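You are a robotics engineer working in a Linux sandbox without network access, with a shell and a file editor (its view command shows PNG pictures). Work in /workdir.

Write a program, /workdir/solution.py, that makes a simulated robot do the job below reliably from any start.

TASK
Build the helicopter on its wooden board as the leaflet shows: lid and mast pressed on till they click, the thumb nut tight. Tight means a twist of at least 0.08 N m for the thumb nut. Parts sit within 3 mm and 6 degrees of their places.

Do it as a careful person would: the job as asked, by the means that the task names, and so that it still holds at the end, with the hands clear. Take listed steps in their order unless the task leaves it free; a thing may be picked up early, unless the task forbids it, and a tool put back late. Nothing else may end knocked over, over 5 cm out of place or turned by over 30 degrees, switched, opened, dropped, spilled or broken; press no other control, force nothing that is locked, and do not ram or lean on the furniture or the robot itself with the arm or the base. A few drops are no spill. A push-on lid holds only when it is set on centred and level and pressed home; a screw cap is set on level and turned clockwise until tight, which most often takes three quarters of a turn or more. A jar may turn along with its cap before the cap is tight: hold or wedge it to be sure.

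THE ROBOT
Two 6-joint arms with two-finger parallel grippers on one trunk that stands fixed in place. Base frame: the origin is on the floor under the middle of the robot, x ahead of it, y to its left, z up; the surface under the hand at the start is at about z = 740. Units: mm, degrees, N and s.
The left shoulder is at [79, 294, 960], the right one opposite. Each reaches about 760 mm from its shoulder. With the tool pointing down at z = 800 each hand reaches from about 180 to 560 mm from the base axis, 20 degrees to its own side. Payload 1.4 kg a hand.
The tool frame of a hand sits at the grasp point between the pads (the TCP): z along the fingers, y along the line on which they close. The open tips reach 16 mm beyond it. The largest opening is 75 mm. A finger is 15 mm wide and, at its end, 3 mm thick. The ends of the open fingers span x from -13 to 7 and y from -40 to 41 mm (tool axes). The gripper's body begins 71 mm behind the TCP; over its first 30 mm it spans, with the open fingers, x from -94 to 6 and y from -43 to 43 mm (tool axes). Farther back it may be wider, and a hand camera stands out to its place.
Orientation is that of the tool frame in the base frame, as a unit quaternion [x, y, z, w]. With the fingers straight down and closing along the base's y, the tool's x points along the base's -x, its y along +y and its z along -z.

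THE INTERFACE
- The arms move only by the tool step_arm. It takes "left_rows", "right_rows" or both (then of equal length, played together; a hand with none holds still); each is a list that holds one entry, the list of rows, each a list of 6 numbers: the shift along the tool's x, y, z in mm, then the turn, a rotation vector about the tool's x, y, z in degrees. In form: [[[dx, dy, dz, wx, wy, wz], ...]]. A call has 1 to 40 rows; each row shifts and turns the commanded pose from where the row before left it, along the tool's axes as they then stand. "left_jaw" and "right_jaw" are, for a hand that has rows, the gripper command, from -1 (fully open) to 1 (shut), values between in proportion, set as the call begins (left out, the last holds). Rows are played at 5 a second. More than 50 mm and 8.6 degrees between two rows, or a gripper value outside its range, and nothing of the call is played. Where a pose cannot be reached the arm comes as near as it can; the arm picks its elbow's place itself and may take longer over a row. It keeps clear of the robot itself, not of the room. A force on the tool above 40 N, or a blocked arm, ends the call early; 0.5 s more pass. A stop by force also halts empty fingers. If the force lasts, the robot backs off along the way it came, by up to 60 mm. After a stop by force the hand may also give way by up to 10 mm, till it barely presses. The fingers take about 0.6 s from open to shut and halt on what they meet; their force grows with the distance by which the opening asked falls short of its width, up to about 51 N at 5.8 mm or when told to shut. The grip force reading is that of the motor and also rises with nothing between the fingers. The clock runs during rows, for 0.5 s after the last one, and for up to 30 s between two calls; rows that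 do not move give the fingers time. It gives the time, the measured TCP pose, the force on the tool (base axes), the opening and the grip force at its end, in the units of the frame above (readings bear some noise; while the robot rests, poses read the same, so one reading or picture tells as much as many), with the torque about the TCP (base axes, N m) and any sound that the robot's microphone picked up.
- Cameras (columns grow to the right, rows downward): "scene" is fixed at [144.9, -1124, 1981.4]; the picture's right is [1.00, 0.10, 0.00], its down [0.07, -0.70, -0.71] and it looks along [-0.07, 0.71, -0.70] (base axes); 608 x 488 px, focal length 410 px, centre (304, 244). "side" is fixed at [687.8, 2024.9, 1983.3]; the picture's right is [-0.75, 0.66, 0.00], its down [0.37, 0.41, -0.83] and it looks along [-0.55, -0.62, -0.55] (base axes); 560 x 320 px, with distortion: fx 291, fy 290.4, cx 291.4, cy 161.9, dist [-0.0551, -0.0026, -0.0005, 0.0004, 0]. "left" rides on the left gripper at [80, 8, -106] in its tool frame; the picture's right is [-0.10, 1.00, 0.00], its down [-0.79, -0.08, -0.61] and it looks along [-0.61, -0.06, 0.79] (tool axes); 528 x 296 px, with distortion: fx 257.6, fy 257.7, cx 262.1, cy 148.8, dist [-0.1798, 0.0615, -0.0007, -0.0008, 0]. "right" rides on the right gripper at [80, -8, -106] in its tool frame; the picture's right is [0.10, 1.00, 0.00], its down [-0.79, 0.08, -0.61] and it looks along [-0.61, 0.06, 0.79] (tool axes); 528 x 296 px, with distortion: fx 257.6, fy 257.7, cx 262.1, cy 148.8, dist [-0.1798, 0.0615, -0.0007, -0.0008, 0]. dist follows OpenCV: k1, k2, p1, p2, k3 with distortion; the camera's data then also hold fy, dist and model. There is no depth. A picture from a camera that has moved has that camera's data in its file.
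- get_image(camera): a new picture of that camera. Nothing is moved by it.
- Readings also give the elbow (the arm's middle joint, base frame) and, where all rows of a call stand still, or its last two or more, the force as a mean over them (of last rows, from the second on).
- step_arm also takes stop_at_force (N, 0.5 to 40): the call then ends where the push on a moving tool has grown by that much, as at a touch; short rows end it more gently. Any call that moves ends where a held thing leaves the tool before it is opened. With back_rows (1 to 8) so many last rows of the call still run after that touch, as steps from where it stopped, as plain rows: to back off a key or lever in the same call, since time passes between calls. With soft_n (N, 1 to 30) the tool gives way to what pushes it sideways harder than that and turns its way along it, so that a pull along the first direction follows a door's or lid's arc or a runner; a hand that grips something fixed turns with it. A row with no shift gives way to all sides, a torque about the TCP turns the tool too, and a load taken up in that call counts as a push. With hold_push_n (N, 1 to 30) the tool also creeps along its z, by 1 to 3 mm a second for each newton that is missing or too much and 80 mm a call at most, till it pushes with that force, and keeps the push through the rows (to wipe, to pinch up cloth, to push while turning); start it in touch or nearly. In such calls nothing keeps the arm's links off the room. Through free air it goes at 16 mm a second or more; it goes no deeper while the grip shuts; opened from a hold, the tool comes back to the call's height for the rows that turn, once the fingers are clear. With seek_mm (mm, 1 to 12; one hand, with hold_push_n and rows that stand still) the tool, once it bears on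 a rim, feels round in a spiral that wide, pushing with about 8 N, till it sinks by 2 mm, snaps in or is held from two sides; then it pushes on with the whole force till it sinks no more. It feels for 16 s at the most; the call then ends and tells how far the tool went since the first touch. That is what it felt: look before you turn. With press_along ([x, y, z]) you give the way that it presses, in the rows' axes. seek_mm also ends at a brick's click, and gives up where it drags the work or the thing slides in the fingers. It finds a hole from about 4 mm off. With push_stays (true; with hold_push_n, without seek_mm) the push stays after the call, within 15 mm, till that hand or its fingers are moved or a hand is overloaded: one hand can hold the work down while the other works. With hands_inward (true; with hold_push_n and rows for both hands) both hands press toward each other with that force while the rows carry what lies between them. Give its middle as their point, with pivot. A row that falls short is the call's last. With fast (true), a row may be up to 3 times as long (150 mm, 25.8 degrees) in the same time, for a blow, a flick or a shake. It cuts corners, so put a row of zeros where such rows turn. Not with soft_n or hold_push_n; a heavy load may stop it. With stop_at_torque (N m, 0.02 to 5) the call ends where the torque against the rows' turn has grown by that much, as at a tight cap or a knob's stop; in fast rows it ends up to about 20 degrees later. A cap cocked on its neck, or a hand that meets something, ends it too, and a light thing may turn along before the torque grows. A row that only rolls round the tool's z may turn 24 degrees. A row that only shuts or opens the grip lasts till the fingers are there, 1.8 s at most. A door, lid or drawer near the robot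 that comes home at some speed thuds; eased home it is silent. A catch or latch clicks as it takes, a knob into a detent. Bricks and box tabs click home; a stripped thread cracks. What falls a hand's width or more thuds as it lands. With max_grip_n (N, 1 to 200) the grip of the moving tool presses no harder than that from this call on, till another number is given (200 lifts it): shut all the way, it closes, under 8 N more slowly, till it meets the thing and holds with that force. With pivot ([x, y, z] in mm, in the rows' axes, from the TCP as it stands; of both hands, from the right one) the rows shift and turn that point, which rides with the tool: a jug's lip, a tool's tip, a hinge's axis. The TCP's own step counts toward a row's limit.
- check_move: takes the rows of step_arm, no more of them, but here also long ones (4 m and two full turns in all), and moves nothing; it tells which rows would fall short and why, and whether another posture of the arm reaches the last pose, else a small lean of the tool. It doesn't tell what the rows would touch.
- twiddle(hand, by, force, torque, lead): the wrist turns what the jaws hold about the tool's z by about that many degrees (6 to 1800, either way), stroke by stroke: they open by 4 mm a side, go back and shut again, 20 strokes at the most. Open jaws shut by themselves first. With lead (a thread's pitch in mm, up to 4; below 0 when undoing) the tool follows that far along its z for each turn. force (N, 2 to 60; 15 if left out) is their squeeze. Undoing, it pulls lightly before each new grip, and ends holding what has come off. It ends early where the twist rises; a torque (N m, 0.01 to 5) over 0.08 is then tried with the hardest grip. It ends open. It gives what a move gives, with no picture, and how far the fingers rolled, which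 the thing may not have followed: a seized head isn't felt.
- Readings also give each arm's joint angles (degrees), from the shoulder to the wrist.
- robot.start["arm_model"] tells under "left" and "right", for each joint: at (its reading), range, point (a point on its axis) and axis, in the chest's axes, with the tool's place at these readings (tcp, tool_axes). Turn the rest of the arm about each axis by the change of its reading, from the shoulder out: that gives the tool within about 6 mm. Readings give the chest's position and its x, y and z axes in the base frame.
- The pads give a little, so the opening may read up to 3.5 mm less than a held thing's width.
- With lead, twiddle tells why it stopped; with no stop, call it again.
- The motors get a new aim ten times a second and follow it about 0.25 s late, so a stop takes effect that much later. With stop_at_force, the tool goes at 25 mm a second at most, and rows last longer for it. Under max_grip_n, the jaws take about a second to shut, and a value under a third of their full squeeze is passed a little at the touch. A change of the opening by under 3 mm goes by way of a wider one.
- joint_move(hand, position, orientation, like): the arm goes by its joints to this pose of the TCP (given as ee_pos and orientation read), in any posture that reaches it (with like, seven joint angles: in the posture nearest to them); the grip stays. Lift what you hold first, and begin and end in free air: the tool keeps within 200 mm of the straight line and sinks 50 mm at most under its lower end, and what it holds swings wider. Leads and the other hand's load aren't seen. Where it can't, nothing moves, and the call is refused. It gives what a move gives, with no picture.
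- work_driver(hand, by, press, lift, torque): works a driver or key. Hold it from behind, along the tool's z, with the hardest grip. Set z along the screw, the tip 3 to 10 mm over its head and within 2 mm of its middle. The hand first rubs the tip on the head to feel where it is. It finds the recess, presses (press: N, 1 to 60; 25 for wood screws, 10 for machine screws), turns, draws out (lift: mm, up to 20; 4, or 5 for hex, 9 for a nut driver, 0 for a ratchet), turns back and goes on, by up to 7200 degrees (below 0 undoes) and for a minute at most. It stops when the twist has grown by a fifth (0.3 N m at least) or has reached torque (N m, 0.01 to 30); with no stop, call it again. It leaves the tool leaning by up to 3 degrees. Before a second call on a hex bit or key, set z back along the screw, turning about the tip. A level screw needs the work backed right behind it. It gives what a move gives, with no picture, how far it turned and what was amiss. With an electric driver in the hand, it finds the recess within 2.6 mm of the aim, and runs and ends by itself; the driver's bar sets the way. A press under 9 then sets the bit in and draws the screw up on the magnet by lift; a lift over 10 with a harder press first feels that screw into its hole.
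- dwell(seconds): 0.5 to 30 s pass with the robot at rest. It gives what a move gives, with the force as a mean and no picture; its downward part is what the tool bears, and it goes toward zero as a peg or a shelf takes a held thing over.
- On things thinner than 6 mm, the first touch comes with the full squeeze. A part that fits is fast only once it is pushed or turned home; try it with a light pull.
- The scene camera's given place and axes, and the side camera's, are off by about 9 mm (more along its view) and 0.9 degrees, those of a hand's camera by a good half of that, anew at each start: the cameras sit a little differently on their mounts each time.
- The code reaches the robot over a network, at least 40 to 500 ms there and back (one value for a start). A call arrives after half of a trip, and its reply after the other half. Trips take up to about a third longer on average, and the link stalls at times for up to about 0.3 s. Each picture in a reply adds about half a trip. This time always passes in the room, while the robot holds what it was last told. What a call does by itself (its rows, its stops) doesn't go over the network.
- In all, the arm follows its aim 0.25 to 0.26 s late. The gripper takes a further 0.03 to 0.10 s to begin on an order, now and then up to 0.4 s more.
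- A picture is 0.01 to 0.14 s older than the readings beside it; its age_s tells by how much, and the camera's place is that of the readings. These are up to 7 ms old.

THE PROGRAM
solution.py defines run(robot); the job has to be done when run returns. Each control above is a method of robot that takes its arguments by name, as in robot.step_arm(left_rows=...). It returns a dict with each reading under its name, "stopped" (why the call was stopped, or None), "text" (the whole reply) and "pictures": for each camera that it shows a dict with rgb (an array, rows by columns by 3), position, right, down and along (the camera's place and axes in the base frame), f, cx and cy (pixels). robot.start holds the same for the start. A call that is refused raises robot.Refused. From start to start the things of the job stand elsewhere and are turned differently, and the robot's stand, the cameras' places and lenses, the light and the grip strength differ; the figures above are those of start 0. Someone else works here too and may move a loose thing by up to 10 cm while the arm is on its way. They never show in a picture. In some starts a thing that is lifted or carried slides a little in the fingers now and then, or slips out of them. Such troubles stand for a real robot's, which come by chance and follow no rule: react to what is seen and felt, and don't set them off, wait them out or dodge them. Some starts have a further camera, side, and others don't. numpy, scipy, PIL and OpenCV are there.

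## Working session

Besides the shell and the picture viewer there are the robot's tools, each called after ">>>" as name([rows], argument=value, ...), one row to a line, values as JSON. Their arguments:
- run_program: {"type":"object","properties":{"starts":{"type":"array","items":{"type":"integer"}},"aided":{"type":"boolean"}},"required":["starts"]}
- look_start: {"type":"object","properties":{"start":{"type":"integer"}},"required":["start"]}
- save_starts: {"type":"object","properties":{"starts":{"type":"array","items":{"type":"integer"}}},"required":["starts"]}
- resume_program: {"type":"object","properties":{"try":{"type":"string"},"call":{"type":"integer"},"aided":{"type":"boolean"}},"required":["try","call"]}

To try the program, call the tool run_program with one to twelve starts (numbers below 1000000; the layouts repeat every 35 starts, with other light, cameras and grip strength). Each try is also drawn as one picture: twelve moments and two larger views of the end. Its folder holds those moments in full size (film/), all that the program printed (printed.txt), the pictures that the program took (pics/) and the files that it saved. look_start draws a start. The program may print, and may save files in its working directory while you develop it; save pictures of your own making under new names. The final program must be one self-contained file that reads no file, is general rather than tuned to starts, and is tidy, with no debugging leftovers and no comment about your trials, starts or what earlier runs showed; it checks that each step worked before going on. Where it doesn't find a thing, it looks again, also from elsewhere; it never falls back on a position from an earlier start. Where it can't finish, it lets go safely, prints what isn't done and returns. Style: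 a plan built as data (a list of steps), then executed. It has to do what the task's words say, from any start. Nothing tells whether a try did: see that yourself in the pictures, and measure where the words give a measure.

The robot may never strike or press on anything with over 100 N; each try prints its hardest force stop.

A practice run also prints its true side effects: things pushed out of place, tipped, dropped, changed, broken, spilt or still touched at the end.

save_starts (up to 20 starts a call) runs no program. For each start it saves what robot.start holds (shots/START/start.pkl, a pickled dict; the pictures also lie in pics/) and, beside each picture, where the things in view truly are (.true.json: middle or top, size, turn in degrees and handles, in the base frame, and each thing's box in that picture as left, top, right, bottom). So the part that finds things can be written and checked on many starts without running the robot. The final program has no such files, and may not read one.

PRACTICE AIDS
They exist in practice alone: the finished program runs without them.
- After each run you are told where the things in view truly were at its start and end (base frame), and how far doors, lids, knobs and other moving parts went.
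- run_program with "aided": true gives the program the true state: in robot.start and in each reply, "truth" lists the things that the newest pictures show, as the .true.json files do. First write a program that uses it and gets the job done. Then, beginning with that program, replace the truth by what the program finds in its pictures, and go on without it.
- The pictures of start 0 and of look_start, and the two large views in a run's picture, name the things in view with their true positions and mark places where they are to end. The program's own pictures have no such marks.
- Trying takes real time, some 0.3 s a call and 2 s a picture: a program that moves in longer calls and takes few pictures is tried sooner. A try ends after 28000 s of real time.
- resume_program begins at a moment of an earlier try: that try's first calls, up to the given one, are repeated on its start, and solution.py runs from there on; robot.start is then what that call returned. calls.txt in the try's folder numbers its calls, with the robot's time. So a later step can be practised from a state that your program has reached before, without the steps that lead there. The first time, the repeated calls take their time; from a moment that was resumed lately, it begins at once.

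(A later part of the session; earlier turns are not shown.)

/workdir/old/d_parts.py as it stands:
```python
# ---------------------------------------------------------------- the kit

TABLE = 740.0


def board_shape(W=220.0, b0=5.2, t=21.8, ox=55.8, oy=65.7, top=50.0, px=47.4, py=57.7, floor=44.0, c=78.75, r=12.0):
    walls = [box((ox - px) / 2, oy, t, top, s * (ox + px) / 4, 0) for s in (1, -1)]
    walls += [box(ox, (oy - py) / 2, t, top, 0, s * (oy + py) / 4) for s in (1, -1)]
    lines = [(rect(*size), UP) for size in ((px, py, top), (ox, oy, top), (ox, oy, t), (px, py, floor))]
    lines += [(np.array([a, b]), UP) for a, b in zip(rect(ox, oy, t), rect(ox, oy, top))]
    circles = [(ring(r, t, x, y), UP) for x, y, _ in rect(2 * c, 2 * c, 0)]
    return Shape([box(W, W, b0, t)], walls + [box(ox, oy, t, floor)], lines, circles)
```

```bash
cd /workdir; cat src/d_parts.py src/e_kin.py src/f_world.py
```

```text
# ---------------------------------------------------------------- the gripper

# Slices of a finger: tool z, x of its far edge, y of its inner and of its outer face. Its near face is at x = 5.5.
FINGER = [(16.4, -5.2, 0.0, 2.5), (2.5, -20.8, 0.5, 5.1), (-9.8, -30.8, 1.05, 7.4), (-27.5, -45.0, 1.7, 14.9),
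          (-39.5, -55.0, 2.1, 20.0), (-51.5, -80.0, 2.4, 24.7), (-58.0, -86.0, 3.1, 24.7)]
PAD = np.array([0.0, 0.0, 10.0])
WIDEST = 75.0
PICK_SLACK, RELEASE_SLACK = 14.0, 7.0  # how much wider than a thing the jaws open
HOUSING = Shape([], [box(110, 96, -90, -64, -44), drum(36, -170, -90, -44, n=10), box(50, 50, -135, -85, -80),
                     box(38, 54, -126, -88, 84), rod(9, (-14, 0, -140), (80, 0, -115), n=6)], skin=9.0)


@functools.lru_cache(None)
def jaws(opening):
    solids, lines = [box(92, opening + 50, -72, -58, -40.5)], []
    for side in (1, -1):
        slices = [np.array([(x, side * (y + opening / 2), z) for x, y in ((5.5, inner), (5.5, outer), (far, outer), (far, inner))])
                  for z, far, inner, outer in FINGER]
        solids += [np.vstack(slices[:3]), np.vstack(slices[2:5]), np.vstack(slices[4:])]
        for a, b in zip(slices[:5], slices[1:]):
            lines += [(np.array([a[1], b[1]]), X), (np.array([a[3], b[3]]), -side * Y)]
        lines += [(slices[0][:2], X), (slices[0][[0, 3]], -side * Y)]
    return Shape([], solids, lines[:], spacing=0.8, skin=4.0)


def gripper(T, opening):
    return [(jaws(round(opening)), T), (HOUSING, T)]


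# ---------------------------------------------------------------- the kit

BOARD_TOP, CRADLE_FLOOR = 22.0, 44.0
PEG_RADIUS = 22.7


def board_shape():
    t, top, outer, pocket = BOARD_TOP - 0.2, 50.0, (55.8, 65.7), (47.4, 57.7)
    lines = [(rect(*size, z), UP) for size, z in ((pocket, top), (outer, top), (outer, t), (pocket, CRADLE_FLOOR))]
    lines += [(np.array(line), UP) for line in zip(rect(*outer, t), rect(*outer, top))]
    circles = [(ring(12, t, x, y), UP) for x, y, _ in rect(157.5, 157.5, 0)]
    return Shape([box(220, 220, 5.2, t)], walls(outer, pocket, t, top) + [box(*outer, t, CRADLE_FLOOR)], lines, circles, skin=6.0)


def walls(outer, inner, z0, z1):
    (a, b), (c, d) = outer, inner
    return ([box((a - c) / 2, b, z0, z1, s * (a + c) / 4) for s in (1, -1)]
            + [box(a, (b - d) / 2, z0, z1, 0, s * (b + d) / 4) for s in (1, -1)])


def fuselage_shape(shoulder=38.0, top=43.5, a=50.0, b=40.0, c=44.8, d=34.5, t=2.4, divider=43.0):
    lines = [(rect(a, b, top), UP), (rect(c, d, top), UP), (rect(a, b, shoulder), UP)]
    lines += [(np.array([(x, -d / 2, divider), (x, d / 2, divider)]), UP) for x in (t / 2, -t / 2)]
    return Shape([box(56, 46, 0, shoulder)], walls((a, b), (c, d), shoulder, top) + [box(t, d, shoulder, divider)], lines)


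def lid_shape(top=22.0, side=6.5, radius=PEG_RADIUS, peg=33.8, middle_side=7.5, middle=32.5):
    pegs = [apply(flat(0, 0, 0, 45 + 90 * k), box(side, side, top, peg, radius)) for k in range(4)]
    return Shape([box(56, 46, 0, top), box(middle_side, middle_side, top, middle)] + pegs)


def leg_shape(side=14.5, hole=7.6, neck_w=8.3, neck_x=13.3, z0=86.7, z1=96.3, r=2.8, knee_x=25.0, knee_z=91.5,
              ankle_x=88.5, ankle_z=5.0, foot_x=88.5, foot_r=7.8, foot_z=3.5):
    knee = (knee_x, 0, knee_z)
    return Shape([box(side, side, 82, 98), box(neck_x - side / 2, neck_w, z0, z1, (neck_x + side / 2) / 2),
                  drum(foot_r, 0, foot_z, foot_x, n=16), rod(r, (neck_x, 0, knee_z), knee), rod(r, knee, (ankle_x, 0, ankle_z))],
                 [], [(rect(hole, hole, 98), UP), (rect(hole, hole, 82), -UP)])


def holder_shape(base=13.3):
    return Shape([box(30, 160, base, 82, -3.4), box(68.5, 160, 0, base, -4.2)],
                 [box(6.5, 6.5, 82, 94, 0, y) for y in HOLDER_PEGS], skin=5.0)


def mast_shape(side=21.0, z0=16.0, z1=19.0, boss=14.0, z2=30.0, r=3.95, top=123.6):
    return Shape([box(side, side, 0, z0), drum(29, z0, z1, n=32), drum(boss, z1, z2), drum(r, z2, top, n=12)])


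def ring_shape(r, height, hole):
    return Shape([drum(r, 0, height)], [], [(ring(hole, height), UP), (ring(hole, 0), -UP)])


def panel_shape(t=3.2, r=12.0, hole=4.35, cells=83.2):
    return Shape([box(90, 90, 0, t), drum(r, t, 16)], [], [(ring(hole, 16), UP), (rect(cells, cells, t), UP)])


def rotor_shape(pitch, r=12.2, hole=4.1, z=8.0, w0=3.0, x1=23.0, w1=4.5, x2=41.0, w2=16.5, x3=75.0, w3=14.5, w4=5.5):
    chords = [np.array([(x, w, z + pitch * w), (x, -w, z - pitch * w)]) for x, w in ((r, w0), (x1, w1), (x2, w2), (x3, w3), (150, w4))]
    blades, lines = [], [(ring(hole, 16), UP), (ring(hole, 0), -UP)]
    for half in (chords, [c * (-1, -1, 1) for c in chords]):
        for a, b in zip(half, half[1:]):
            blades.append(np.vstack([a, b, a - 0.2 * UP, b - 0.2 * UP]))
            lines += [(np.array(line), side * UP) for line in zip(a, b) for side in (1, -1)]
        lines += [(chord, side * UP) for chord in half[3:] for side in (1, -1)]
    return Shape([drum(r, 0, 16)], blades, lines)


def sites(point, width, headings, cost=0.0, axis=UP):
    """Places for the pads: their middle, the line on which they close, the width there and a cost."""
    across = unit(np.cross(Y, axis))
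    return [(np.array(point, float), turn(h * unit(axis)) @ across, width, cost) for h in headings]


class Kind:
    """A sort of part: its shape, colour, the turn after which it looks the same (0: round), and its grasps."""

    def __init__(self, shape, colour, period, grips=(), stands=True, socket=0.0):
        self.shape, self.colour, self.period, self.stands, self.socket = shape, colour, period, stands, socket
        poses, self.width, self.cost = [], [], []
        for point, closing, width, cost in grips:
            first = unit(np.cross(closing, np.cross(closing, UP + 1e-3 * X)))
            for side, angle in itertools.product((1, -1), np.arange(0, 360, 6)):
                z = turn(angle * closing) @ first
                R = np.c_[np.cross(side * closing, z), side * closing, z]
                poses.append(pose(point - R @ PAD, R))
                self.width.append(width)
                self.cost.append(cost)
        self.grasps, self.width, self.cost = np.reshape(poses, (-1, 4, 4)), np.array(self.width), np.array(self.cost)

    @functools.lru_cache(None)
    def grasp_room(self, g):
        """No cost if nothing but the pads touches the part in a grasp, else an endless one."""
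        body, grasp, width = [(self.shape, np.eye(4))], self.grasps[g], self.width[g]
        clear = (clearance(gripper(grasp, width + 4), body, 2) > 1
                 and all(clearance(gripper(backed(grasp, d), width + PICK_SLACK), body, 4) > 3 for d in (0, 12, 28)))
        return 0.0 if clear else np.inf

    def twins(self, T):
        """The poses in which the part looks as it does at T."""
        return [T @ flat(0, 0, 0, yaw) for yaw in range(0, 360, self.period or 15)]


def rod_sites():
    knee, down = np.array([25.0, 0, 91.5]), unit((63.5, 0, -86.5))
    around = range(0, 180, 15)
    return sum((sites(knee + s * down, 5.6, around, 1.5 + s / 20, down) for s in (12, 30, 55, 80)), [])


AROUND = range(0, 180, 12)
HOLDER_PEGS = (-57.75, -19.25, 19.25, 57.75)
ROTOR_SITES = sites((0, 0, 10.5), 24, range(54, 127, 12)) + sites((0, 0, 19), 24, range(-48, 49, 12), 2.0)
KINDS = {
    "board": Kind(board_shape(), "wood", 180),
    "holder": Kind(holder_shape(), "wood", 360),
    "fuselage": Kind(fuselage_shape(), "grey", 180, sites((0, 0, 22), 46, [90]) + sites((0, 0, 22), 56, [0], 0.4)),
    "cell": Kind(Shape([box(19, 32, 0, 50)]), "green", 180, sites((0, 0, 41), 32, [90]) + sites((0, 0, 41), 19, [0])),
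    "lid": Kind(lid_shape(), "white", 180, sites((0, 0, 12), 46, [90]) + sites((0, 0, 12), 56, [0], 0.4)),
    "leg": Kind(leg_shape(), "black", 360, sites((0, 0, 92.5), 14.5, [90]) + rod_sites(), stands=False, socket=82.0),
    "mast": Kind(mast_shape(), "black", 90, sites((0, 0, 78), 8, AROUND)),
    "red rotor": Kind(rotor_shape(0.2), "red", 180, ROTOR_SITES),
    "blue rotor": Kind(rotor_shape(-0.2), "blue", 180, ROTOR_SITES),
    "spacer": Kind(ring_shape(10, 16, 4.4), "yellow", 0, sites((0, 0, 10.5), 20, AROUND)),
    "panel": Kind(panel_shape(), "orange", 90, sites((0, 0, 15), 24, AROUND)),
    "nut": Kind(ring_shape(13.7, 14, 4.3), "grey", 0, sites((0, 0, 10.5), 28, AROUND)),
}


# ---------------------------------------------------------------- kinematics

JOINTS = [0, 1, 3, 4, 5, 6]
SQUARE = np.array([0.0, 0.0, 90.0, 90.0, 90.0, 0.0])
STIFFNESS = np.array([400.0, 360.0, 500.0, 17.0, 17.0, 17.0])  # N m per radian
TRUNK = Shape([], [box(266, 900, 792, 858, 32), drum(45, 850, 1500, n=8), *(drum(58, 850, 1000, 60, y, n=10) for y in (300, -300))], skin=12.0)


class Chain:
    """An arm's joints as the readings tell them."""

    def __init__(self, start, hand):
        model = start["arm_model"][hand]
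        chest = pose(start["chest position"], np.array(start["chest axes"]).T)
        self.zero = np.array(model["at"])[JOINTS]
        self.low, self.high = np.array(model["range"])[JOINTS].T
        self.low[2] = 14.0  # the arm is straight here
        self.point = apply(chest, np.array(model["point"])[JOINTS])
        self.axis = unit(np.array(model["axis"])[JOINTS] @ chest[:3, :3].T)
        self.tool = chest @ pose(model["tcp"], Rotation.from_matrix(np.array(model["tool_axes"]).T).as_matrix())
        self.tool, (self.point, self.axis) = self.forward(SQUARE), self.joints(SQUARE)
        self.zero = SQUARE
        self.wrist = np.r_[self.point[5, :2], self.point[4, 2]]
        self.wrist_in_tool = apply(inv(self.tool), self.wrist)
        shoulder, elbow, pitch, yaw = self.point[1:5]
        self.links = [Shape([], [np.vstack([ball(*b) for b in balls])], skin=25.0) for balls in (
            ((42, shoulder), (42, elbow)),
            ((42, elbow), (38, elbow + (60, 0, 45)), (52, pitch)),
            ((52, pitch), (47, yaw + 10 * X), (42, self.wrist - 8 * UP)))]

    def moves(self, q):
        """How each link has moved from where it is at the zero angles."""
        out = [np.eye(4)]
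        for point, axis, angle in zip(self.point, self.axis, q - self.zero):
            R = turn(axis * angle)
            out.append(out[-1] @ pose(point - R @ point, R))
        return np.array(out[1:])

    def forward(self, q):
        return self.moves(q)[-1] @ self.tool

    def joints(self, q):
        M = self.moves(q)
        return np.einsum("nij,nj->ni", M[:, :3, :3], self.point) + M[:, :3, 3], np.einsum("nij,nj->ni", M[:, :3, :3], self.axis)

    def jacobian(self, q):
        """The tool's step, in its own axes, for a degree of each joint."""
        T, (points, axes) = self.forward(q), self.joints(q)
        return np.c_[np.radians(np.cross(axes, T[:3, 3] - points)) @ T[:3, :3], axes @ T[:3, :3]].T

    def torques(self, q, point, force):
        """What a force at a point does to each joint, in N m."""
        points, axes = self.joints(q)
        return (np.cross(point - points, force) * axes).sum(1) / 1000

    def weight(self, q):
        """The torque of the arm's own weight on each joint."""
        P, A = self.joints(q)
        places = np.array([P[0], (P[1] + P[2]) / 2, (P[2] + P[3]) / 2, P[4], P[5], apply(self.forward(q), (-43, 0, -90))])
        masses = np.triu(np.ones((6, 6))) * (0, 1.2, 1.0, 0.4, 0.4, 0.7)
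        return (np.cross(masses @ places - masses.sum(1)[:, None] * P, -9.81 * UP) * A).sum(1) / 1000

    def inverse(self, T):
        """Joint angles, elbow up, for a tool pose or a stack of them; not a number where the arm is too short."""
        P, A = self.point, self.axis
        x, y, z = np.moveaxis(T[..., :3, :3] @ self.wrist_in_tool + T[..., :3, 3] - P[0], -1, 0)
        swing = np.arctan2(y, x)
        R = T[..., :3, :3] @ self.tool[:3, :3].T
        cos, sin = np.cos(swing)[..., None], np.sin(swing)[..., None]
        out, across = cos * R[..., 0, :] + sin * R[..., 1, :], cos * R[..., 1, :] - sin * R[..., 0, :]
        side, roll = np.arcsin(np.clip(-across[..., 2], -1, 1)), np.arctan2(across[..., 0], across[..., 1])
        pitch = np.arctan2(out[..., 2], R[..., 2, 2])
        upper, fore, hand = (v[2] + 1j * v[0] for v in (P[2] - P[1], P[3] - P[2], self.wrist - P[3]))
        span = z + P[0, 2] - P[1, 2] + 1j * (np.hypot(x, y) + P[0, 0] - P[1, 0]) - hand * np.exp(1j * pitch)
        a, b, c = abs(upper), abs(fore), np.abs(span)
        with np.errstate(invalid="ignore"):
            shoulder = np.angle(span / upper) - np.arccos((a * a + c * c - b * b) / (2 * a * c))
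            elbow = np.arccos((c * c - a * a - b * b) / (2 * a * b)) - np.angle(fore / upper)
        turns = [swing * A[0, 2], shoulder, elbow, pitch - shoulder - elbow, side * A[4, 0], roll * A[5, 2]]
        return SQUARE + wrap(np.degrees(np.stack(turns, -1)))

    def margin(self, q):
        """Degrees left to the nearest end of a joint's travel, or to where the arm's posture would flip."""
        low, high = np.maximum(self.low, (-100, -50, 0, -180, 15, -180)), np.minimum(self.high, (100, 180, 180, 180, 165, 180))
        return np.nan_to_num(np.minimum(q - low, high - q).min(-1), nan=-90)


# ---------------------------------------------------------------- estimation

STATES = 200


class Room:
    """The root of all frames. It keeps the covariance of their errors, as a Kalman filter does."""
    T = np.eye(4)

    def __init__(self):
        self.room, self.frames, self.P = self, [], np.zeros((STATES, STATES))

    def slope(self):
        return np.zeros((6, STATES))

    def enrol(self, frame, count):
        first = sum(len(f.slots) for f in self.frames)
        self.frames.append(frame)
        return np.arange(first, first + count)

    def mix(self, slots, rows, noise=0.0):
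        """Makes the errors in the slots a linear mix of all errors, and adds fresh noise to them."""
        self.P[slots] = rows @ self.P
        self.P[:, slots] = self.P @ rows.T
        self.P[np.ix_(slots, slots)] += noise


class Frame:
    """An estimated pose that rides on another."""

    def __init__(self, parent, local, sigma):
        self.room = parent.room
        self.slots = self.room.enrol(self, len(sigma))
        self.put(parent, local, sigma)

    @property
    def T(self):
        return self.parent.T @ self.local

    def put(self, parent, local, sigma):
        self.parent, self.local = parent, local
        self.room.mix(self.slots, np.zeros((len(sigma), STATES)), np.diag(np.square(sigma)))

    def own_slope(self):
        return np.eye(6)

    def slope(self):
        """The frame's step, in its own axes, for each of the errors."""
        H = carry(self.local) @ self.parent.slope()
        H[:, self.slots] += self.own_slope()
        return H

    def correct(self, step):
        self.local = self.local @ step_of(step)

    def seen_from(self, other):
        T = inv(other.T) @ self.T
        return T, self.slope() - carry(T) @ other.slope()

    def doubt(self, other):
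        H = self.seen_from(other)[1]
        return H @ self.room.P @ H.T

    def ride(self, parent):
        """Stays where it is, and from now on moves with the new parent."""
        self.local, H = self.seen_from(parent)
        self.parent = parent
        self.room.mix(self.slots, H)

    def rename(self, twin):
        """Takes for its frame another one in which it looks the same."""
        self.room.mix(self.slots, carry(twin) @ np.eye(STATES)[self.slots])
        self.local = self.local @ twin

    def loosen(self, sigma, about=np.eye(4)):
        """Allows that it has moved a little, in the axes of a pose within its own frame."""
        C = carry(inv(about)) * sigma
        self.room.P[np.ix_(self.slots, self.slots)] += C @ C.T

    def observe(self, other, T, info, pull=0.0):
        """Takes in what is known, in information form, of its step from the pose T within the other frame."""
        P, done = self.room.P, np.zeros(STATES)
        for _ in range(2):
            now, H = self.seen_from(other)
            gain = P @ H.T @ np.linalg.inv(np.eye(6) + info @ H @ P @ H.T)
            step = gain @ (pull + info @ (H @ done - gap(T, now))) - done
            for frame in self.room.frames:
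                frame.correct(step[frame.slots])
            done += step
        P = P - gain @ info @ H @ P
        self.room.P = (P + P.T) / 2

    def pin(self, other, T, sigma, about=np.eye(4)):
        """Takes in that it lies at T within the other frame, so closely in the axes of a pose within its own."""
        C = carry(about) / np.array(sigma)[:, None]
        self.observe(other, T, C.T @ C)


class Tool(Frame):
    """Where a tool truly is. The readings miss the joints' zeros, their sag, and play that changes as the arm moves."""
    ZEROS, SAG = (1, 1, 1, 3, 3, 3), (0.3, 0.3, 2, 2)
    PLAY = np.array([0.15, 0.08, 0.08, 0.15, 0.2, 0.2, 0.4, 0.4, 0.4, 0.1, 0.1, 0.1])

    def __init__(self, room, chain, q):
        self.chain, self.q, self.errors = chain, q, np.zeros(22)
        self.foot = pose(chain.point[0])
        base = Frame(room, self.foot, (8, 8, 6, 0.6, 0.6, 0.1))
        super().__init__(base, self.model(q), np.r_[self.ZEROS, self.SAG, self.PLAY])

    def bend(self, q):
        """By how much the joints differ from their readings."""
        return self.errors[:6] + np.r_[0, self.errors[6:10], 0] * self.chain.weight(q) + self.errors[10:16]

    def model(self, q):
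        return inv(self.foot) @ self.chain.forward(q + self.bend(q)) @ step_of(self.errors[16:])

    def own_slope(self):
        J = self.chain.jacobian(self.q + self.bend(self.q))
        return np.c_[J, (J * self.chain.weight(self.q))[:, 1:5], J, np.eye(6)]

    def correct(self, step):
        self.errors += step
        self.local = self.model(self.q)

    def read(self, q, jolt=0.0):
        change = np.abs(q - self.q)
        keep = np.full(12, np.exp(-change.max() / 15 - jolt))
        keep[0] *= np.exp(-change[0] / 0.7)
        slots = self.slots[10:]
        self.room.mix(slots, keep[:, None] * np.eye(STATES)[slots], np.diag((1 - keep ** 2) * self.PLAY ** 2))
        self.errors[10:] *= keep
        self.q, self.local = q, self.model(q)

    def at(self, q):
        return self.parent.T @ self.model(q)

    def roughly_for(self, T):
        """About the joint readings that put the tool at a pose, or at each of a stack of poses."""
        return self.chain.inverse(self.foot @ inv(self.parent.T) @ T @ inv(step_of(self.errors[16:]))) - self.errors[:6]

    def readings_for(self, T):
        true = self.roughly_for(T) + self.errors[:6]
        return true if np.isnan(true).any() else true - self.bend(true - self.bend(true))


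class Thing(Frame):
    def __init__(self, room, name):
        super().__init__(room, np.eye(4), np.zeros(6))
        self.name, self.kind, self.shape = name, KINDS[name], KINDS[name].shape
        self.known = self.built = False
        self.relays = 0
        self.lift = 25.0 if self.kind.stands else 35.0  # how far it is lifted straight up

    def lies_at(self, T, mm, degrees):
        """It stands upright on the table, about there."""
        self.put(self.room, T, (mm, mm, 0.15, 0.1, 0.1, degrees if self.kind.period else 0))
        self.known = True
```

```bash
cd /workdir; cat src/g_arm.py src/h_bench.py
```

```text
# ---------------------------------------------------------------- arms


class Trouble(Exception):
    """Something did not go as planned."""


def reading(reply, hand):
    return pose(reply[hand + "_ee_pos"], Rotation.from_quat(reply[hand + "_orientation"]).as_matrix())


def camera_pose(picture):
    return pose(picture["position"], Rotation.from_matrix(np.c_[picture["right"], picture["down"], picture["along"]]).as_matrix())


class Arm:
    """An arm with its gripper and camera. It aims at true poses, by way of the joint readings that they take."""

    def __init__(self, robot, room, hand):
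        start = robot.start
        self.robot, self.hand, self.chain = robot, hand, Chain(start, hand)
        self.command, self.lead = reading(start, hand), np.zeros(6)  # the lead is what the command needs over the reading
        self.in_step = True  # whether the robot's own commanded pose is known to be this one
        self.tool = Tool(room, self.chain, self.chain.inverse(self.command))
        self.mount = inv(self.command) @ camera_pose(start["pictures"][hand])
        self.camera = Frame(self.tool, self.mount, (3.5, 3.5, 6, 0.5, 0.5, 0.5))
        self.view = View(start["pictures"][hand], self.camera.T)
        self.opening, self.load, self.width, self.heard = start[hand + "_gripper_width"], None, 0.0, ""
        self.outward = np.sign(self.chain.point[0, 1])
        self.home = pose((270, 440 * self.outward, 1010), turn((0, 0, 35 * self.outward)) @ DOWN)

    @property
    def q(self):
        return self.tool.q

    def read(self, T):
        q = self.chain.inverse(T)
        if not np.isnan(q).any():
            self.tool.read(q)

    def picture(self):
        picture = self.robot.get_image(camera=self.hand)["pictures"][self.hand]
        self.read(camera_pose(picture) @ inv(self.mount))
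        self.view = View(picture, self.camera.T)
        return self.view

    def play(self, path, opening=None, rest=1, learn=0.6, **options):
        """Commands joint readings, one for each row. In free air it learns from where the arm comes to rest."""
        if not (self.chain.margin(np.reshape(path, (-1, 6))) > -3).all():
            raise Trouble(f"the {self.hand} arm cannot reach")
        if opening is not None:
            options[self.hand + "_jaw"] = float(np.clip(1 - 2 * opening / WIDEST, -1, 1))
        rows = []
        for q in path:
            start, self.command = self.command, self.chain.forward(q) @ step_of(self.lead)
            count = int((np.linalg.norm(gap(start, self.command).reshape(2, 3), axis=1) / (49, 8.4)).max()) + 1
            poses = [blend(start, self.command, k / count) for k in range(count + 1)]
            rows += [gap(A, B).tolist() for A, B in zip(poses, poses[1:])]
        rows += [[0.0] * 6] * rest
        for first in range(0, len(rows), 40):
            reply = self.robot.step_arm(**{self.hand + "_rows": [rows[first:first + 40]]}, **options)
            now = reading(reply, self.hand)
            self.read(now)
            self.opening, self.force = reply[self.hand + "_gripper_width"], np.array(reply[self.hand + "_ft_force"])
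            self.heard += str(reply.get("heard", ""))
            why = reply["stopped"] or next((value for key, value in reply.items() if "out of reach" in key), None)
            if why:
                self.command, self.lead, self.in_step = now, np.zeros(6), False
                raise Trouble(f"the {self.hand} arm was stopped: {why}")
        lag = gap(now, self.command)
        if learn and not self.in_step:
            self.command, self.in_step = now, norm(self.force) < 8
        elif learn and (norm(lag[:3]) > 12 or norm(lag[3:]) > 4):
            self.in_step = False
            raise Trouble(f"the {self.hand} arm is held back by {norm(lag[:3]):.0f} mm")
        else:
            self.lead += learn * (lag - self.lead)

    def steer(self, stops, pace=1.0, **options):
        """Goes by way of joint readings, easing into and out of each."""
        path = []
        for here, there in zip([self.q, *stops], stops):
            if not self.chain.margin(there) > -3:
                raise Trouble(f"the {self.hand} arm cannot reach")
            line = [self.chain.forward(here + s * (there - here)) for s in np.linspace(0, 1, 7)]
            steps = np.array([gap(A, B) for A, B in zip(line, line[1:])]).reshape(6, 2, 3)
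            count = int(np.ceil(max((6 * np.linalg.norm(steps, axis=2) / (42, 7.5)).max(), np.abs(there - here).max() / 8) / pace))
            speeds = np.r_[0.3, 0.7, np.ones(count - 2), 0.7, 0.3] if count > 1 else np.ones(1)
            path += [here + s * (there - here) for s in np.cumsum(speeds) / speeds.sum()]
        self.lead *= 0.3
        self.play(path, **options)

    def glide(self, T, stride=8.0, **options):
        """Moves the tool in a straight line, by so many millimetres for each row."""
        start, miss = self.tool.T, gap(self.tool.T, T)
        count = int(max(norm(miss[:3]), 3 * norm(miss[3:])) / stride) + 1
        self.play([self.tool.readings_for(blend(start, T, (k + 1) / count)) for k in range(count)], **options)

    def settle(self, T, within=1.2):
        """Glides to a pose, and nudges the tool if its pads come to rest too far off."""
        for _ in range(3):
            if norm(apply(self.tool.T, PAD) - apply(T, PAD)) > within or norm(gap(self.tool.T, T)[3:]) > 1.5:
                self.glide(T)

    def wiggle(self, start, rise, sway=2.2):
        """Moves up or down from a pose while swaying to all sides, so that a part on a peg or rod does not bind."""
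        lean = start[:3, 2] * (1, 1, 0)
        forth = unit(lean + 0.01 * X)
        sways = [s * sway * way for way in (forth, np.cross(UP, forth)) for s in (1, 0, -1, 0)]
        count = 4 * int(np.ceil(max(abs(rise) / 6, 2)))
        shifts = [rise * (k + 1) / count * UP + np.sign(rise) * 2 * lean + sways[k % 8] for k in range(count)]
        self.play([self.tool.readings_for(shifted(start, d)) for d in shifts], learn=0)

    def bearing(self, point, force):
        """How far the joints must be commanded past where they stand, to push at a point with a force."""
        return np.degrees(self.chain.torques(self.q, point, force) / STIFFNESS)

    def jaws(self, opening, force=200):
        self.play([], opening, rest=4, learn=0, max_grip_n=force)

    def links(self, q):
        shift = self.tool.parent.T @ inv(self.tool.foot)
        return list(zip(self.chain.links, shift @ self.chain.moves(q + self.tool.errors[:6])[1:4]))

    def bodies(self):
        """All that moves with the arm, as it stands."""
        return gripper(self.tool.T, self.opening) + self.links(self.q) + ([(self.load.shape, self.load.T)] if self.load else [])

    def strain(self, T):
        """A cost for each of a stack of tool poses, which grows toward the ends of the joints' travel."""
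        margin = self.chain.margin(self.tool.roughly_for(T))
        return np.where(margin > 5, (np.maximum(24 - margin, 0) / 12) ** 2, np.inf)

    def room_at(self, T, opening, obstacles, load=(), reach=20.0):
        """How much room the arm has, up to the reach, with its tool at a pose. The load is in the tool's frame."""
        q = self.tool.roughly_for(T)
        if not self.chain.margin(q) > -2:
            return -1.0
        hand, links = gripper(T, opening) + [(shape, T @ local) for shape, local in load], self.links(q)
        reach = min(reach, *(apply(P, shape.corners)[:, 2].min() - TABLE for shape, P in hand + links[2:]))
        trunk = [(TRUNK, self.tool.parent.T @ inv(self.tool.foot))]
        for bodies, others in ((hand + links, obstacles), (hand + links[2:], trunk), (hand, links[:1])):
            reach = clearance(bodies, others, reach) if reach > 0 else -1.0
        return reach


# ---------------------------------------------------------------- looking and travelling

INVENTORY = ["board", "holder", "fuselage", "lid", "mast", "red rotor", "blue rotor", "panel", "nut"] + 2 * ["cell", "spacer"] + 4 * ["leg"]
LEAFLET = Shape([], [np.vstack([rect(120, 460, 0, 60, -80), rect(10, 460, 300, 115, -80)])], skin=25.0)
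MATCHED, SURPRISING = 0.3, 40.0
REACHING = np.array([1, 1, 1, 0.6, 0.5, 0.4])  # how far each joint swings the hand, compared with the first


class Bench:
    """Both arms and all things."""

    def __init__(self, robot):
        self.room = Room()
        self.arms = [Arm(robot, self.room, hand) for hand in ("left", "right")]
        self.things = [Thing(self.room, name) for name in INVENTORY]
        self.board, self.holder = self.things[:2]

    def other(self, arm):
        return self.arms[1 - self.arms.index(arm)]

    def holding(self, thing):
        return next((arm for arm in self.arms if arm.load is thing), None)

    def resting(self, *but):
        return [t for t in self.things if t.known and t not in but and not self.holding(t)]

    def note_spread(self):
        """Notes how far the things spread in x and y, since the table reaches at least that far."""
        feet = np.vstack([apply(t.T, t.shape.corners[t.shape.corners[:, 2] < 6]) for t in self.resting()])
        self.spread = np.array([feet.min(0), feet.max(0)])[:, :2]

    def fixtures(self, *but):
        """What stands on the table, and the leaflet, which leans back behind the board and behind all parts."""
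        bodies = [(t.shape, t.T) for t in self.resting(*but)]
        if self.board.known:
            x, y, _ = self.board.T[:3, 3]
            fronts = [apply(t.T, t.shape.corners)[:, 0].max() + 25 for t in self.resting() if -330 < t.T[1, 3] - y < 170]
            bodies.append((LEAFLET, flat(max(x + 195, *fronts), y, TABLE)))
        return bodies

    def screens(self, arm, thing, T, opening):
        """All that may hide a thing from the camera of an arm whose tool is at T."""
        arms = [(*body, 1.5) for body in gripper(T, opening)[:1] + self.other(arm).bodies()[:5]]
        return arms + [(t.shape, t.T, 0.3) for t in self.things if t.known and t is not thing]

    def fit(self, arm, thing):
        """Fits a thing in the arm's last picture and takes it in if it matches. None tells that too little of it shows."""
        view, expected = arm.view, thing.T
        view.T = arm.camera.T
        fit = Fit(view, thing.shape, expected, thing.doubt(arm.camera), self.screens(arm, thing, arm.tool.T, arm.opening))
        if fit.seen < 18:
            return None
        if fit.match < MATCHED or fit.surprise > SURPRISING:
            return False
        keep = np.r_[np.ones(5), thing.kind.period > 0]
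        thing.observe(arm.camera, inv(view.T) @ expected, fit.info * np.outer(keep, keep), fit.pull * keep)
        return True

    def study(self, arm, *wanted):
        """Fits the things in the arm's last picture, the best known first. Tells for each wanted one whether it is there."""
        near = [t for t in self.things if t.known and (t in wanted or norm(t.T[:3, 3] - arm.view.T[:3, 3]) < 400 + t.shape.radius)]
        found = {t: self.fit(arm, t) for t in sorted(near, key=lambda t: np.trace(t.doubt(self.room)) / t.shape.radius ** 2)}
        return [found.get(t) for t in wanted]

    def look(self, arm, *wanted):
        arm.picture()
        return self.study(arm, *wanted)

    def learn_mount(self, arm):
        """Finds the open fingers in the arm's last picture, which tells how its camera sits."""
        for _ in range(2):
            arm.view.T = arm.camera.T
            expected = arm.tool.T
            fit = Fit(arm.view, jaws(round(arm.opening)), expected, arm.tool.doubt(arm.camera))
            if fit.match > MATCHED:
                arm.tool.observe(arm.camera, inv(arm.view.T) @ expected, fit.info, fit.pull)
                return

    def path(self, arm, T, opening, spare=18.0):
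        """Joint readings by way of which the arm gets to a tool pose with room to spare, or None."""
        obstacles = self.fixtures() + self.other(arm).bodies()
        load = [(arm.load.shape, arm.load.local)] if arm.load else []
        ends, rng = np.array([arm.q, arm.tool.readings_for(T)]), np.random.default_rng(0)
        if not arm.chain.margin(ends[1]) > 0:
            return None
        rooms = np.array([arm.room_at(arm.tool.at(q), opening, obstacles, load) for q in ends])
        if rooms[1] < 0.5:
            return None

        def free(q):
            needed = min(spare, *(rooms - 1 + np.abs(q - ends).max(1) * spare / 26))
            return needed < 0 or arm.room_at(arm.tool.at(q), opening, obstacles, load, needed) >= needed

        def clear(A, B):
            shares = np.linspace(0, 1, int(np.abs((B - A) * REACHING).max() * 6 / spare) + 3)[1:-1]
            return all(free(A + s * (B - A)) for s in rng.permutation(shares))

        stops = [arm.tool.readings_for(arm.home)] + [np.r_[q[0], -15, 85, 75, 90, q[5]] for q in ends]
        for q in ends:
            tool = arm.tool.at(q)
            inward = unit((arm.chain.point[0] - tool[:3, 3]) * (1, 1, 0))
            stops += [arm.tool.roughly_for(shifted(tool, up * UP + pull * inward)) for up in (35, 90, 170) for pull in (-50, 0, 50, 120)]
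            stops += [arm.tool.roughly_for(backed(tool, d)) for d in (50, 120)]
        shares = np.clip(rng.uniform(-0.5, 1.5, (60, 6)), 0, 1)
        stops += list(ends[0] + shares * (ends[1] - ends[0]) + rng.normal((0, -10, -10, 0, 0, 0), 12, (60, 6)))
        stops = np.vstack([ends, *(q for q in stops if arm.chain.margin(q) > 4)])
        lengths, good = np.linalg.norm((stops[:, None] - stops) * REACHING, axis=2) + 8, {(0, 0), (1, 1)}
        for _ in range(400):
            before, route = dijkstra(lengths, indices=0, return_predecessors=True)[1], [1]
            while route[0] > 0:
                route.insert(0, before[route[0]])
            if route[0] < 0:
                break
            for a, b in [*zip(route, route), *zip(route, route[1:])]:
                if (a, b) in good or (free(stops[a]) if a == b else clear(stops[a], stops[b])):
                    good.add((a, b))
                else:
                    lengths[slice(None) if a == b else a, b] = np.inf
                    break
            else:
                return list(stops[route[1:]])
        return None

    def travel(self, arm, T, opening=None):
        """Takes the tool to a pose through free air; the other arm makes way if it has to."""
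        width = arm.opening if opening is None else opening
        path = self.path(arm, T, width)
        if path is None and not self.other(arm).load and T is not arm.home:
            self.park(self.other(arm))
            path = self.path(arm, T, width)
        path = path or self.path(arm, T, width, 8.0)
        if path is None:
            raise Trouble(f"the {arm.hand} arm finds no free way")
        self.follow(arm, path, opening)

    def follow(self, arm, path, opening):
        """Goes along a path. The jaws move on the way, or at its end if they have no room where it begins."""
        cramped = opening is not None and arm.room_at(arm.tool.T, max(opening, arm.opening), self.fixtures(), reach=4) < 4
        arm.steer(path, 0.7 if arm.load else 1.0, rest=2, opening=None if cramped else opening)
        if cramped:
            arm.jaws(opening)

    def park(self, arm):
        if norm(gap(arm.tool.T, arm.home)) > 30:
            self.travel(arm, arm.home)

    def watch(self, arm, point, subjects, across, keep_off):
        """Takes an empty hand to where its camera shows the subjects well, looking at a point from across a direction."""
        view, cameras, costs = copy.copy(arm.view), [], []
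        for distance, heading, rise, roll in itertools.product((185, 225, 275, 340), range(0, 360, 15), (12, 22, 34, 48, 62), (-35, 0, 35)):
            sight = turn((0, 0, heading)) @ turn((0, rise, 0)) @ X
            level = unit(np.cross(UP, sight))
            R = np.c_[level, np.cross(sight, level), sight] @ turn((0, 0, roll)) @ turn((-12, 0, 0))
            cameras.append(pose(point - distance * sight, R))
            costs.append(distance / 90 + 3 * (unit(sight[:2]) @ unit(across[:2])) ** 2 + abs(rise - 28) / 30 + abs(roll) / 150)
        tools = np.array(cameras) @ inv(arm.camera.local)
        costs = costs + 0.5 * arm.strain(tools)
        obstacles, best = self.fixtures() + self.other(arm).bodies() + keep_off, []
        for k in np.argsort(costs):
            if costs[k] > min(best, default=(20,))[0]:
                break
            if arm.room_at(tools[k], WIDEST, obstacles, reach=30) >= 25:
                view.T = cameras[k]
                shown = [len(Edges(view, t.shape, t.T, self.screens(arm, t, tools[k], WIDEST), 150).P) for t in subjects]
                best.append((costs[k] + sum(60 / (n + 5) for n in shown), k))
        for _, k in sorted(best)[:4]:
            path = self.path(arm, tools[k], WIDEST)
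            if path:
                self.follow(arm, path, WIDEST)
                return True
        return False
```

```bash
cd /workdir; cat src/i_route.py src/j_find.py
```

```text
# ---------------------------------------------------------------- choosing grasps

APPROACH, HOVER = 45.0, 22.0  # how far from a grasp, and from a first touch, travel ends
TIGHT = 1.6

Hold = collections.namedtuple("Hold", "cost arm grasp width spin drop", defaults=(0, 0))


def crowding(room):
    return np.inf if room < TIGHT else (max(7 - room, 0) / 4) ** 2


def cheapest(bounds, extra, tries=400):
    """The index with the least bound plus extra cost, and that sum; the extra is worked out only where it can matter."""
    best = np.inf, None
    for flat_index in np.argsort(bounds, axis=None)[:tries]:
        index = np.unravel_index(flat_index, bounds.shape)
        if bounds[index] >= best[0] - 0.25:
            break
        best = min(best, (bounds[index] + extra(*index), index), key=lambda pair: pair[0])
    return best


class Options:
    """What each grasp of one arm on a thing costs, at the places where the thing is or may be."""

    def __init__(self, bench, arm, thing, step, goal, afresh=False):
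        self.arm, self.thing, self.step, self.kind = arm, thing, step, thing.kind
        self.fixtures, self.goals = bench.fixtures(thing), np.array(thing.kind.twins(goal))
        self.giver = None if afresh else bench.holding(thing)
        if self.giver is arm:
            self.grasps, self.width, self.cost = inv(thing.local)[None], np.array([arm.width]), np.zeros(1)
            self.taking = np.zeros(1)
        else:
            self.grasps, self.width, self.cost = self.kind.grasps, self.kind.width, self.kind.cost
            self.taking = self.strain(thing.T, 0 if self.giver else thing.lift)
        self.fitting = np.array([self.strain(T, step.depth + HOVER) + self.lean(T) for T in self.goals])
        for name in ("take_room", "fit_room", "takers", "fitters"):
            setattr(self, name, functools.lru_cache(None)(getattr(self, name)))

    def lean(self, T):
        return (1 + (T @ self.grasps)[:, 2, 2]) * 3

    def strain(self, T, lift, which=slice(None)):
        """The strain of the grasps with the thing at a pose or a stack of them, on the way in, and lifted."""
        tools = T[..., None, :, :] @ self.grasps[which]
        cost = self.arm.strain(tools)
        good = np.isfinite(cost)
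        others = [tools[good] @ pose(-APPROACH * UP), pose(lift * UP) @ tools[good]]
        cost[good] = np.max([cost[good], *(0.5 * self.arm.strain(other) for other in others)], axis=0)
        return cost

    def own_room(self, g):
        return 0.0 if self.giver is self.arm else self.kind.grasp_room(g)

    def way_room(self, T, g, slack, obstacles):
        room = 7.0
        for d in (0, 15, APPROACH):
            if room >= TIGHT:
                room = self.arm.room_at(backed(T @ self.grasps[g], d), self.width[g] + slack, obstacles, reach=room)
        return room

    def take_room(self, g):
        if self.giver is self.arm or self.own_room(g):
            return self.own_room(g)
        obstacles = self.fixtures + (self.giver.bodies()[:5] if self.giver else [])
        return crowding(self.way_room(self.thing.T, g, PICK_SLACK, obstacles) - (2 if self.giver else 0))

    def fit_room(self, twin, g):
        """The cost of putting the thing in its place, and from how high above it the jaws let it slide down."""
        best, T = (np.inf, 0), self.goals[twin]
        entering = raised(T, self.step.depth) @ self.grasps[g]
        if not self.own_room(g) and self.arm.room_at(entering, self.width[g], self.fixtures, reach=2) >= TIGHT:
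            for drop in (0, 3, 6, 9, 12, 16, 20, 25, 30):
                if drop <= self.step.drop and drop / 12 < best[0]:
                    best = min(best, (drop / 12 + crowding(self.way_room(raised(T, drop), g, RELEASE_SLACK, self.fixtures)), drop))
        return best

    def hold(self, cost, g, twin=0):
        return Hold(cost, self.arm, self.grasps[g], self.width[g], twin * (self.kind.period or 15), self.fit_room(twin, g)[1])

    def direct(self):
        """The best grasp that serves both for taking the thing and for fitting it."""
        cost, index = cheapest(self.fitting + self.taking + self.cost,
                               lambda twin, g: self.take_room(g) + (self.fit_room(twin, g)[0] if np.isfinite(self.take_room(g)) else 0), 3000)
        return self.hold(cost, index[1], index[0]) if index else None

    def shortlist(self, bounds, extra, count=24):
        """Some of the best grasps that differ well from each other, with their costs."""
        chosen, wanted = {}, np.isfinite(bounds)
        for g in np.argsort(bounds):
            if wanted[g] and len(chosen) < count and np.isfinite(extra(g)):
                chosen[g] = bounds[g] + extra(g)
                wanted &= np.abs((self.grasps - self.grasps[g])[:, :3] * (1, 1, 1, 0.02)).max((1, 2)) > 0.19
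        return np.array(list(chosen), int), np.array(list(chosen.values()))

    def takers(self):
        return self.shortlist(self.taking + self.cost, self.take_room)

    def fitters(self):
        return self.shortlist(self.fitting.min(0) + self.cost, lambda g: self.fit_room(self.fitting[:, g].argmin(), g)[0])


def table_places(bench, thing):
    """Free places on the table, within the spread of the things as they stood at first."""
    corner, cell = np.array([-100.0, -1000.0]), 4.0
    free = np.ones((500, 350), np.uint8)
    for shape, T in bench.fixtures(thing):
        cv2.fillConvexPoly(free, cv2.convexHull(((apply(T, shape.corners)[:, :2] - corner) / cell).astype(np.int32)), 0)
    room = cell * cv2.distanceTransform(free, cv2.DIST_L2, 5)
    (x0, y0), (x1, y1) = np.clip(bench.spread + [[22], [-22]], (215, -560), (560, 560))
    places = np.array([flat(x, y, TABLE, yaw) for x in np.arange(x0, x1, 30) for y in np.arange(y0, y1, 35)
                       for yaw in range(0, thing.kind.period or 1, 15)])
    outline = np.c_[thing.shape.skin[::8], np.ones(len(thing.shape.skin[::8]))]
    u, v = ((places[:, :2] @ outline.T - corner[:, None]) / cell).astype(int).transpose(1, 0, 2)
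    return places[room[v, u].min(1) > 28]


def air_places():
    turns = Rotation.random(250, random_state=0).as_matrix()
    return np.array([pose((x, y, z), R) @ pose((-45, 0, -60)) for x, y, z in ((270, 0, 930), (330, 0, 1000), (250, 0, 1040)) for R in turns])


def relay(bench, first, second, places, final=True):
    """The best grasp of a first arm, and a place to bring the thing to, from where a second takes it on."""
    (a, a_cost), (b, b_cost) = first.takers(), second.fitters() if final else second.shortlist(second.cost, second.own_room)
    if not (len(a) and len(b) and len(places)):
        return None
    thing, in_air = first.thing, not first.thing.kind.stands
    lift = 0 if in_air else 25

    @functools.lru_cache(None)
    def room(options, place, g):
        return crowding(options.way_room(places[place], g, PICK_SLACK, options.fixtures))

    @functools.lru_cache(None)
    def apart(i, j):
        return min(clearance(gripper(backed(first.grasps[a[i]], d), first.width[a[i]] + PICK_SLACK),
                             gripper(backed(second.grasps[b[j]], e), second.width[b[j]] + PICK_SLACK))
                   for d, e in ((0, 0), (0, 25), (25, 0)))

    def extra(place, i, j):
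        cost = room(first, place, a[i]) + room(second, place, b[j])
        if in_air and np.isfinite(cost):
            tool = places[place] @ first.grasps[a[i]]
            giver = gripper(tool, first.width[a[i]]) + first.arm.links(first.arm.tool.roughly_for(tool))
            cost += crowding(second.way_room(places[place], b[j], PICK_SLACK, giver) - 5)
        return cost

    bounds = (first.strain(places, lift, a) + a_cost)[:, :, None] + (second.strain(places, lift, b) + b_cost)[:, None]
    if in_air:
        bounds += [[crowding(apart(i, j) - 13) for j in range(len(b))] for i in range(len(a))]
    cost, index = cheapest(bounds, extra, 3000)
    if index:
        place, i, j = index
        holds = [Hold(cost + 4, o.arm, o.grasps[g], o.width[g]) for o, g in ((first, a[i]), (second, b[j]))]
        return holds[0], places[place], holds[1]


def next_move(bench, thing, step, goal):
    """The grasp with which the thing goes on; unless it goes straight to its goal, also where and how it is taken over."""
    options = [Options(bench, arm, thing, step, goal) for arm in bench.arms]
    giver = bench.holding(thing)
    direct = [o.direct() for o in options if giver in (None, o.arm) or not thing.kind.stands]
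    moves = [(hold._replace(cost=hold.cost - 4 * (hold.arm is giver)), None, None) for hold in direct if hold]
    if min((hold.cost for hold, *_ in moves), default=np.inf) > 8 + 20 * thing.relays:
        places = table_places(bench, thing) if thing.kind.stands else air_places()
        for final in (True, False):
            for first, second in itertools.product(options, options):
                if (final or not moves) and (giver in (None, first.arm) if thing.kind.stands else first is not second):
                    if second.arm is giver:
                        second = Options(bench, giver, thing, step, goal, afresh=True)
                    moves += filter(None, [relay(bench, first, second, places, final)])
    if not moves:
        raise Trouble(f"no grasp of the {thing.name} is within reach")
    return min(moves, key=lambda move: move[0].cost)


# ---------------------------------------------------------------- finding things

# Where a left tool stands to look over its half of the table: x, y, z, heading, and lean away from the shoulder.
OUTLOOKS = [(340, 130, 960, -25, 0), (430, 80, 940, -25, 12), (215, 130, 935, -60, -10), (440, 300, 960, 0, 8),
            (225, 300, 940, 0, -16), (370, 470, 955, 15, 3), (190, 460, 940, 55, -12)]


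def outlook(arm, x, y, z, heading, lean):
    return pose((x, y * arm.outward, z), turn((0, 0, heading * arm.outward)) @ turn((0, -lean, 0)) @ DOWN)


def hang_legs(bench):
    for leg, y in zip(bench.things[-4:], HOLDER_PEGS):
        leg.put(bench.holder, flat(0, y, 0), (0.4, 0.4, 0.2, 0.5, 0.3, 1.5))
        leg.known = True


def survey(bench):
    for arm in bench.arms:
        bench.park(arm)
        arm.picture()
        bench.learn_mount(arm)
    for arm in bench.arms:
        for number, place in enumerate(OUTLOOKS):
            bench.travel(arm, outlook(arm, *place), WIDEST if number < 2 else 0)
            arm.picture()
            if number < 2:
                bench.learn_mount(arm)
            discover(bench, arm)
            bench.study(arm)
        bench.park(arm)
    bench.note_spread()
```

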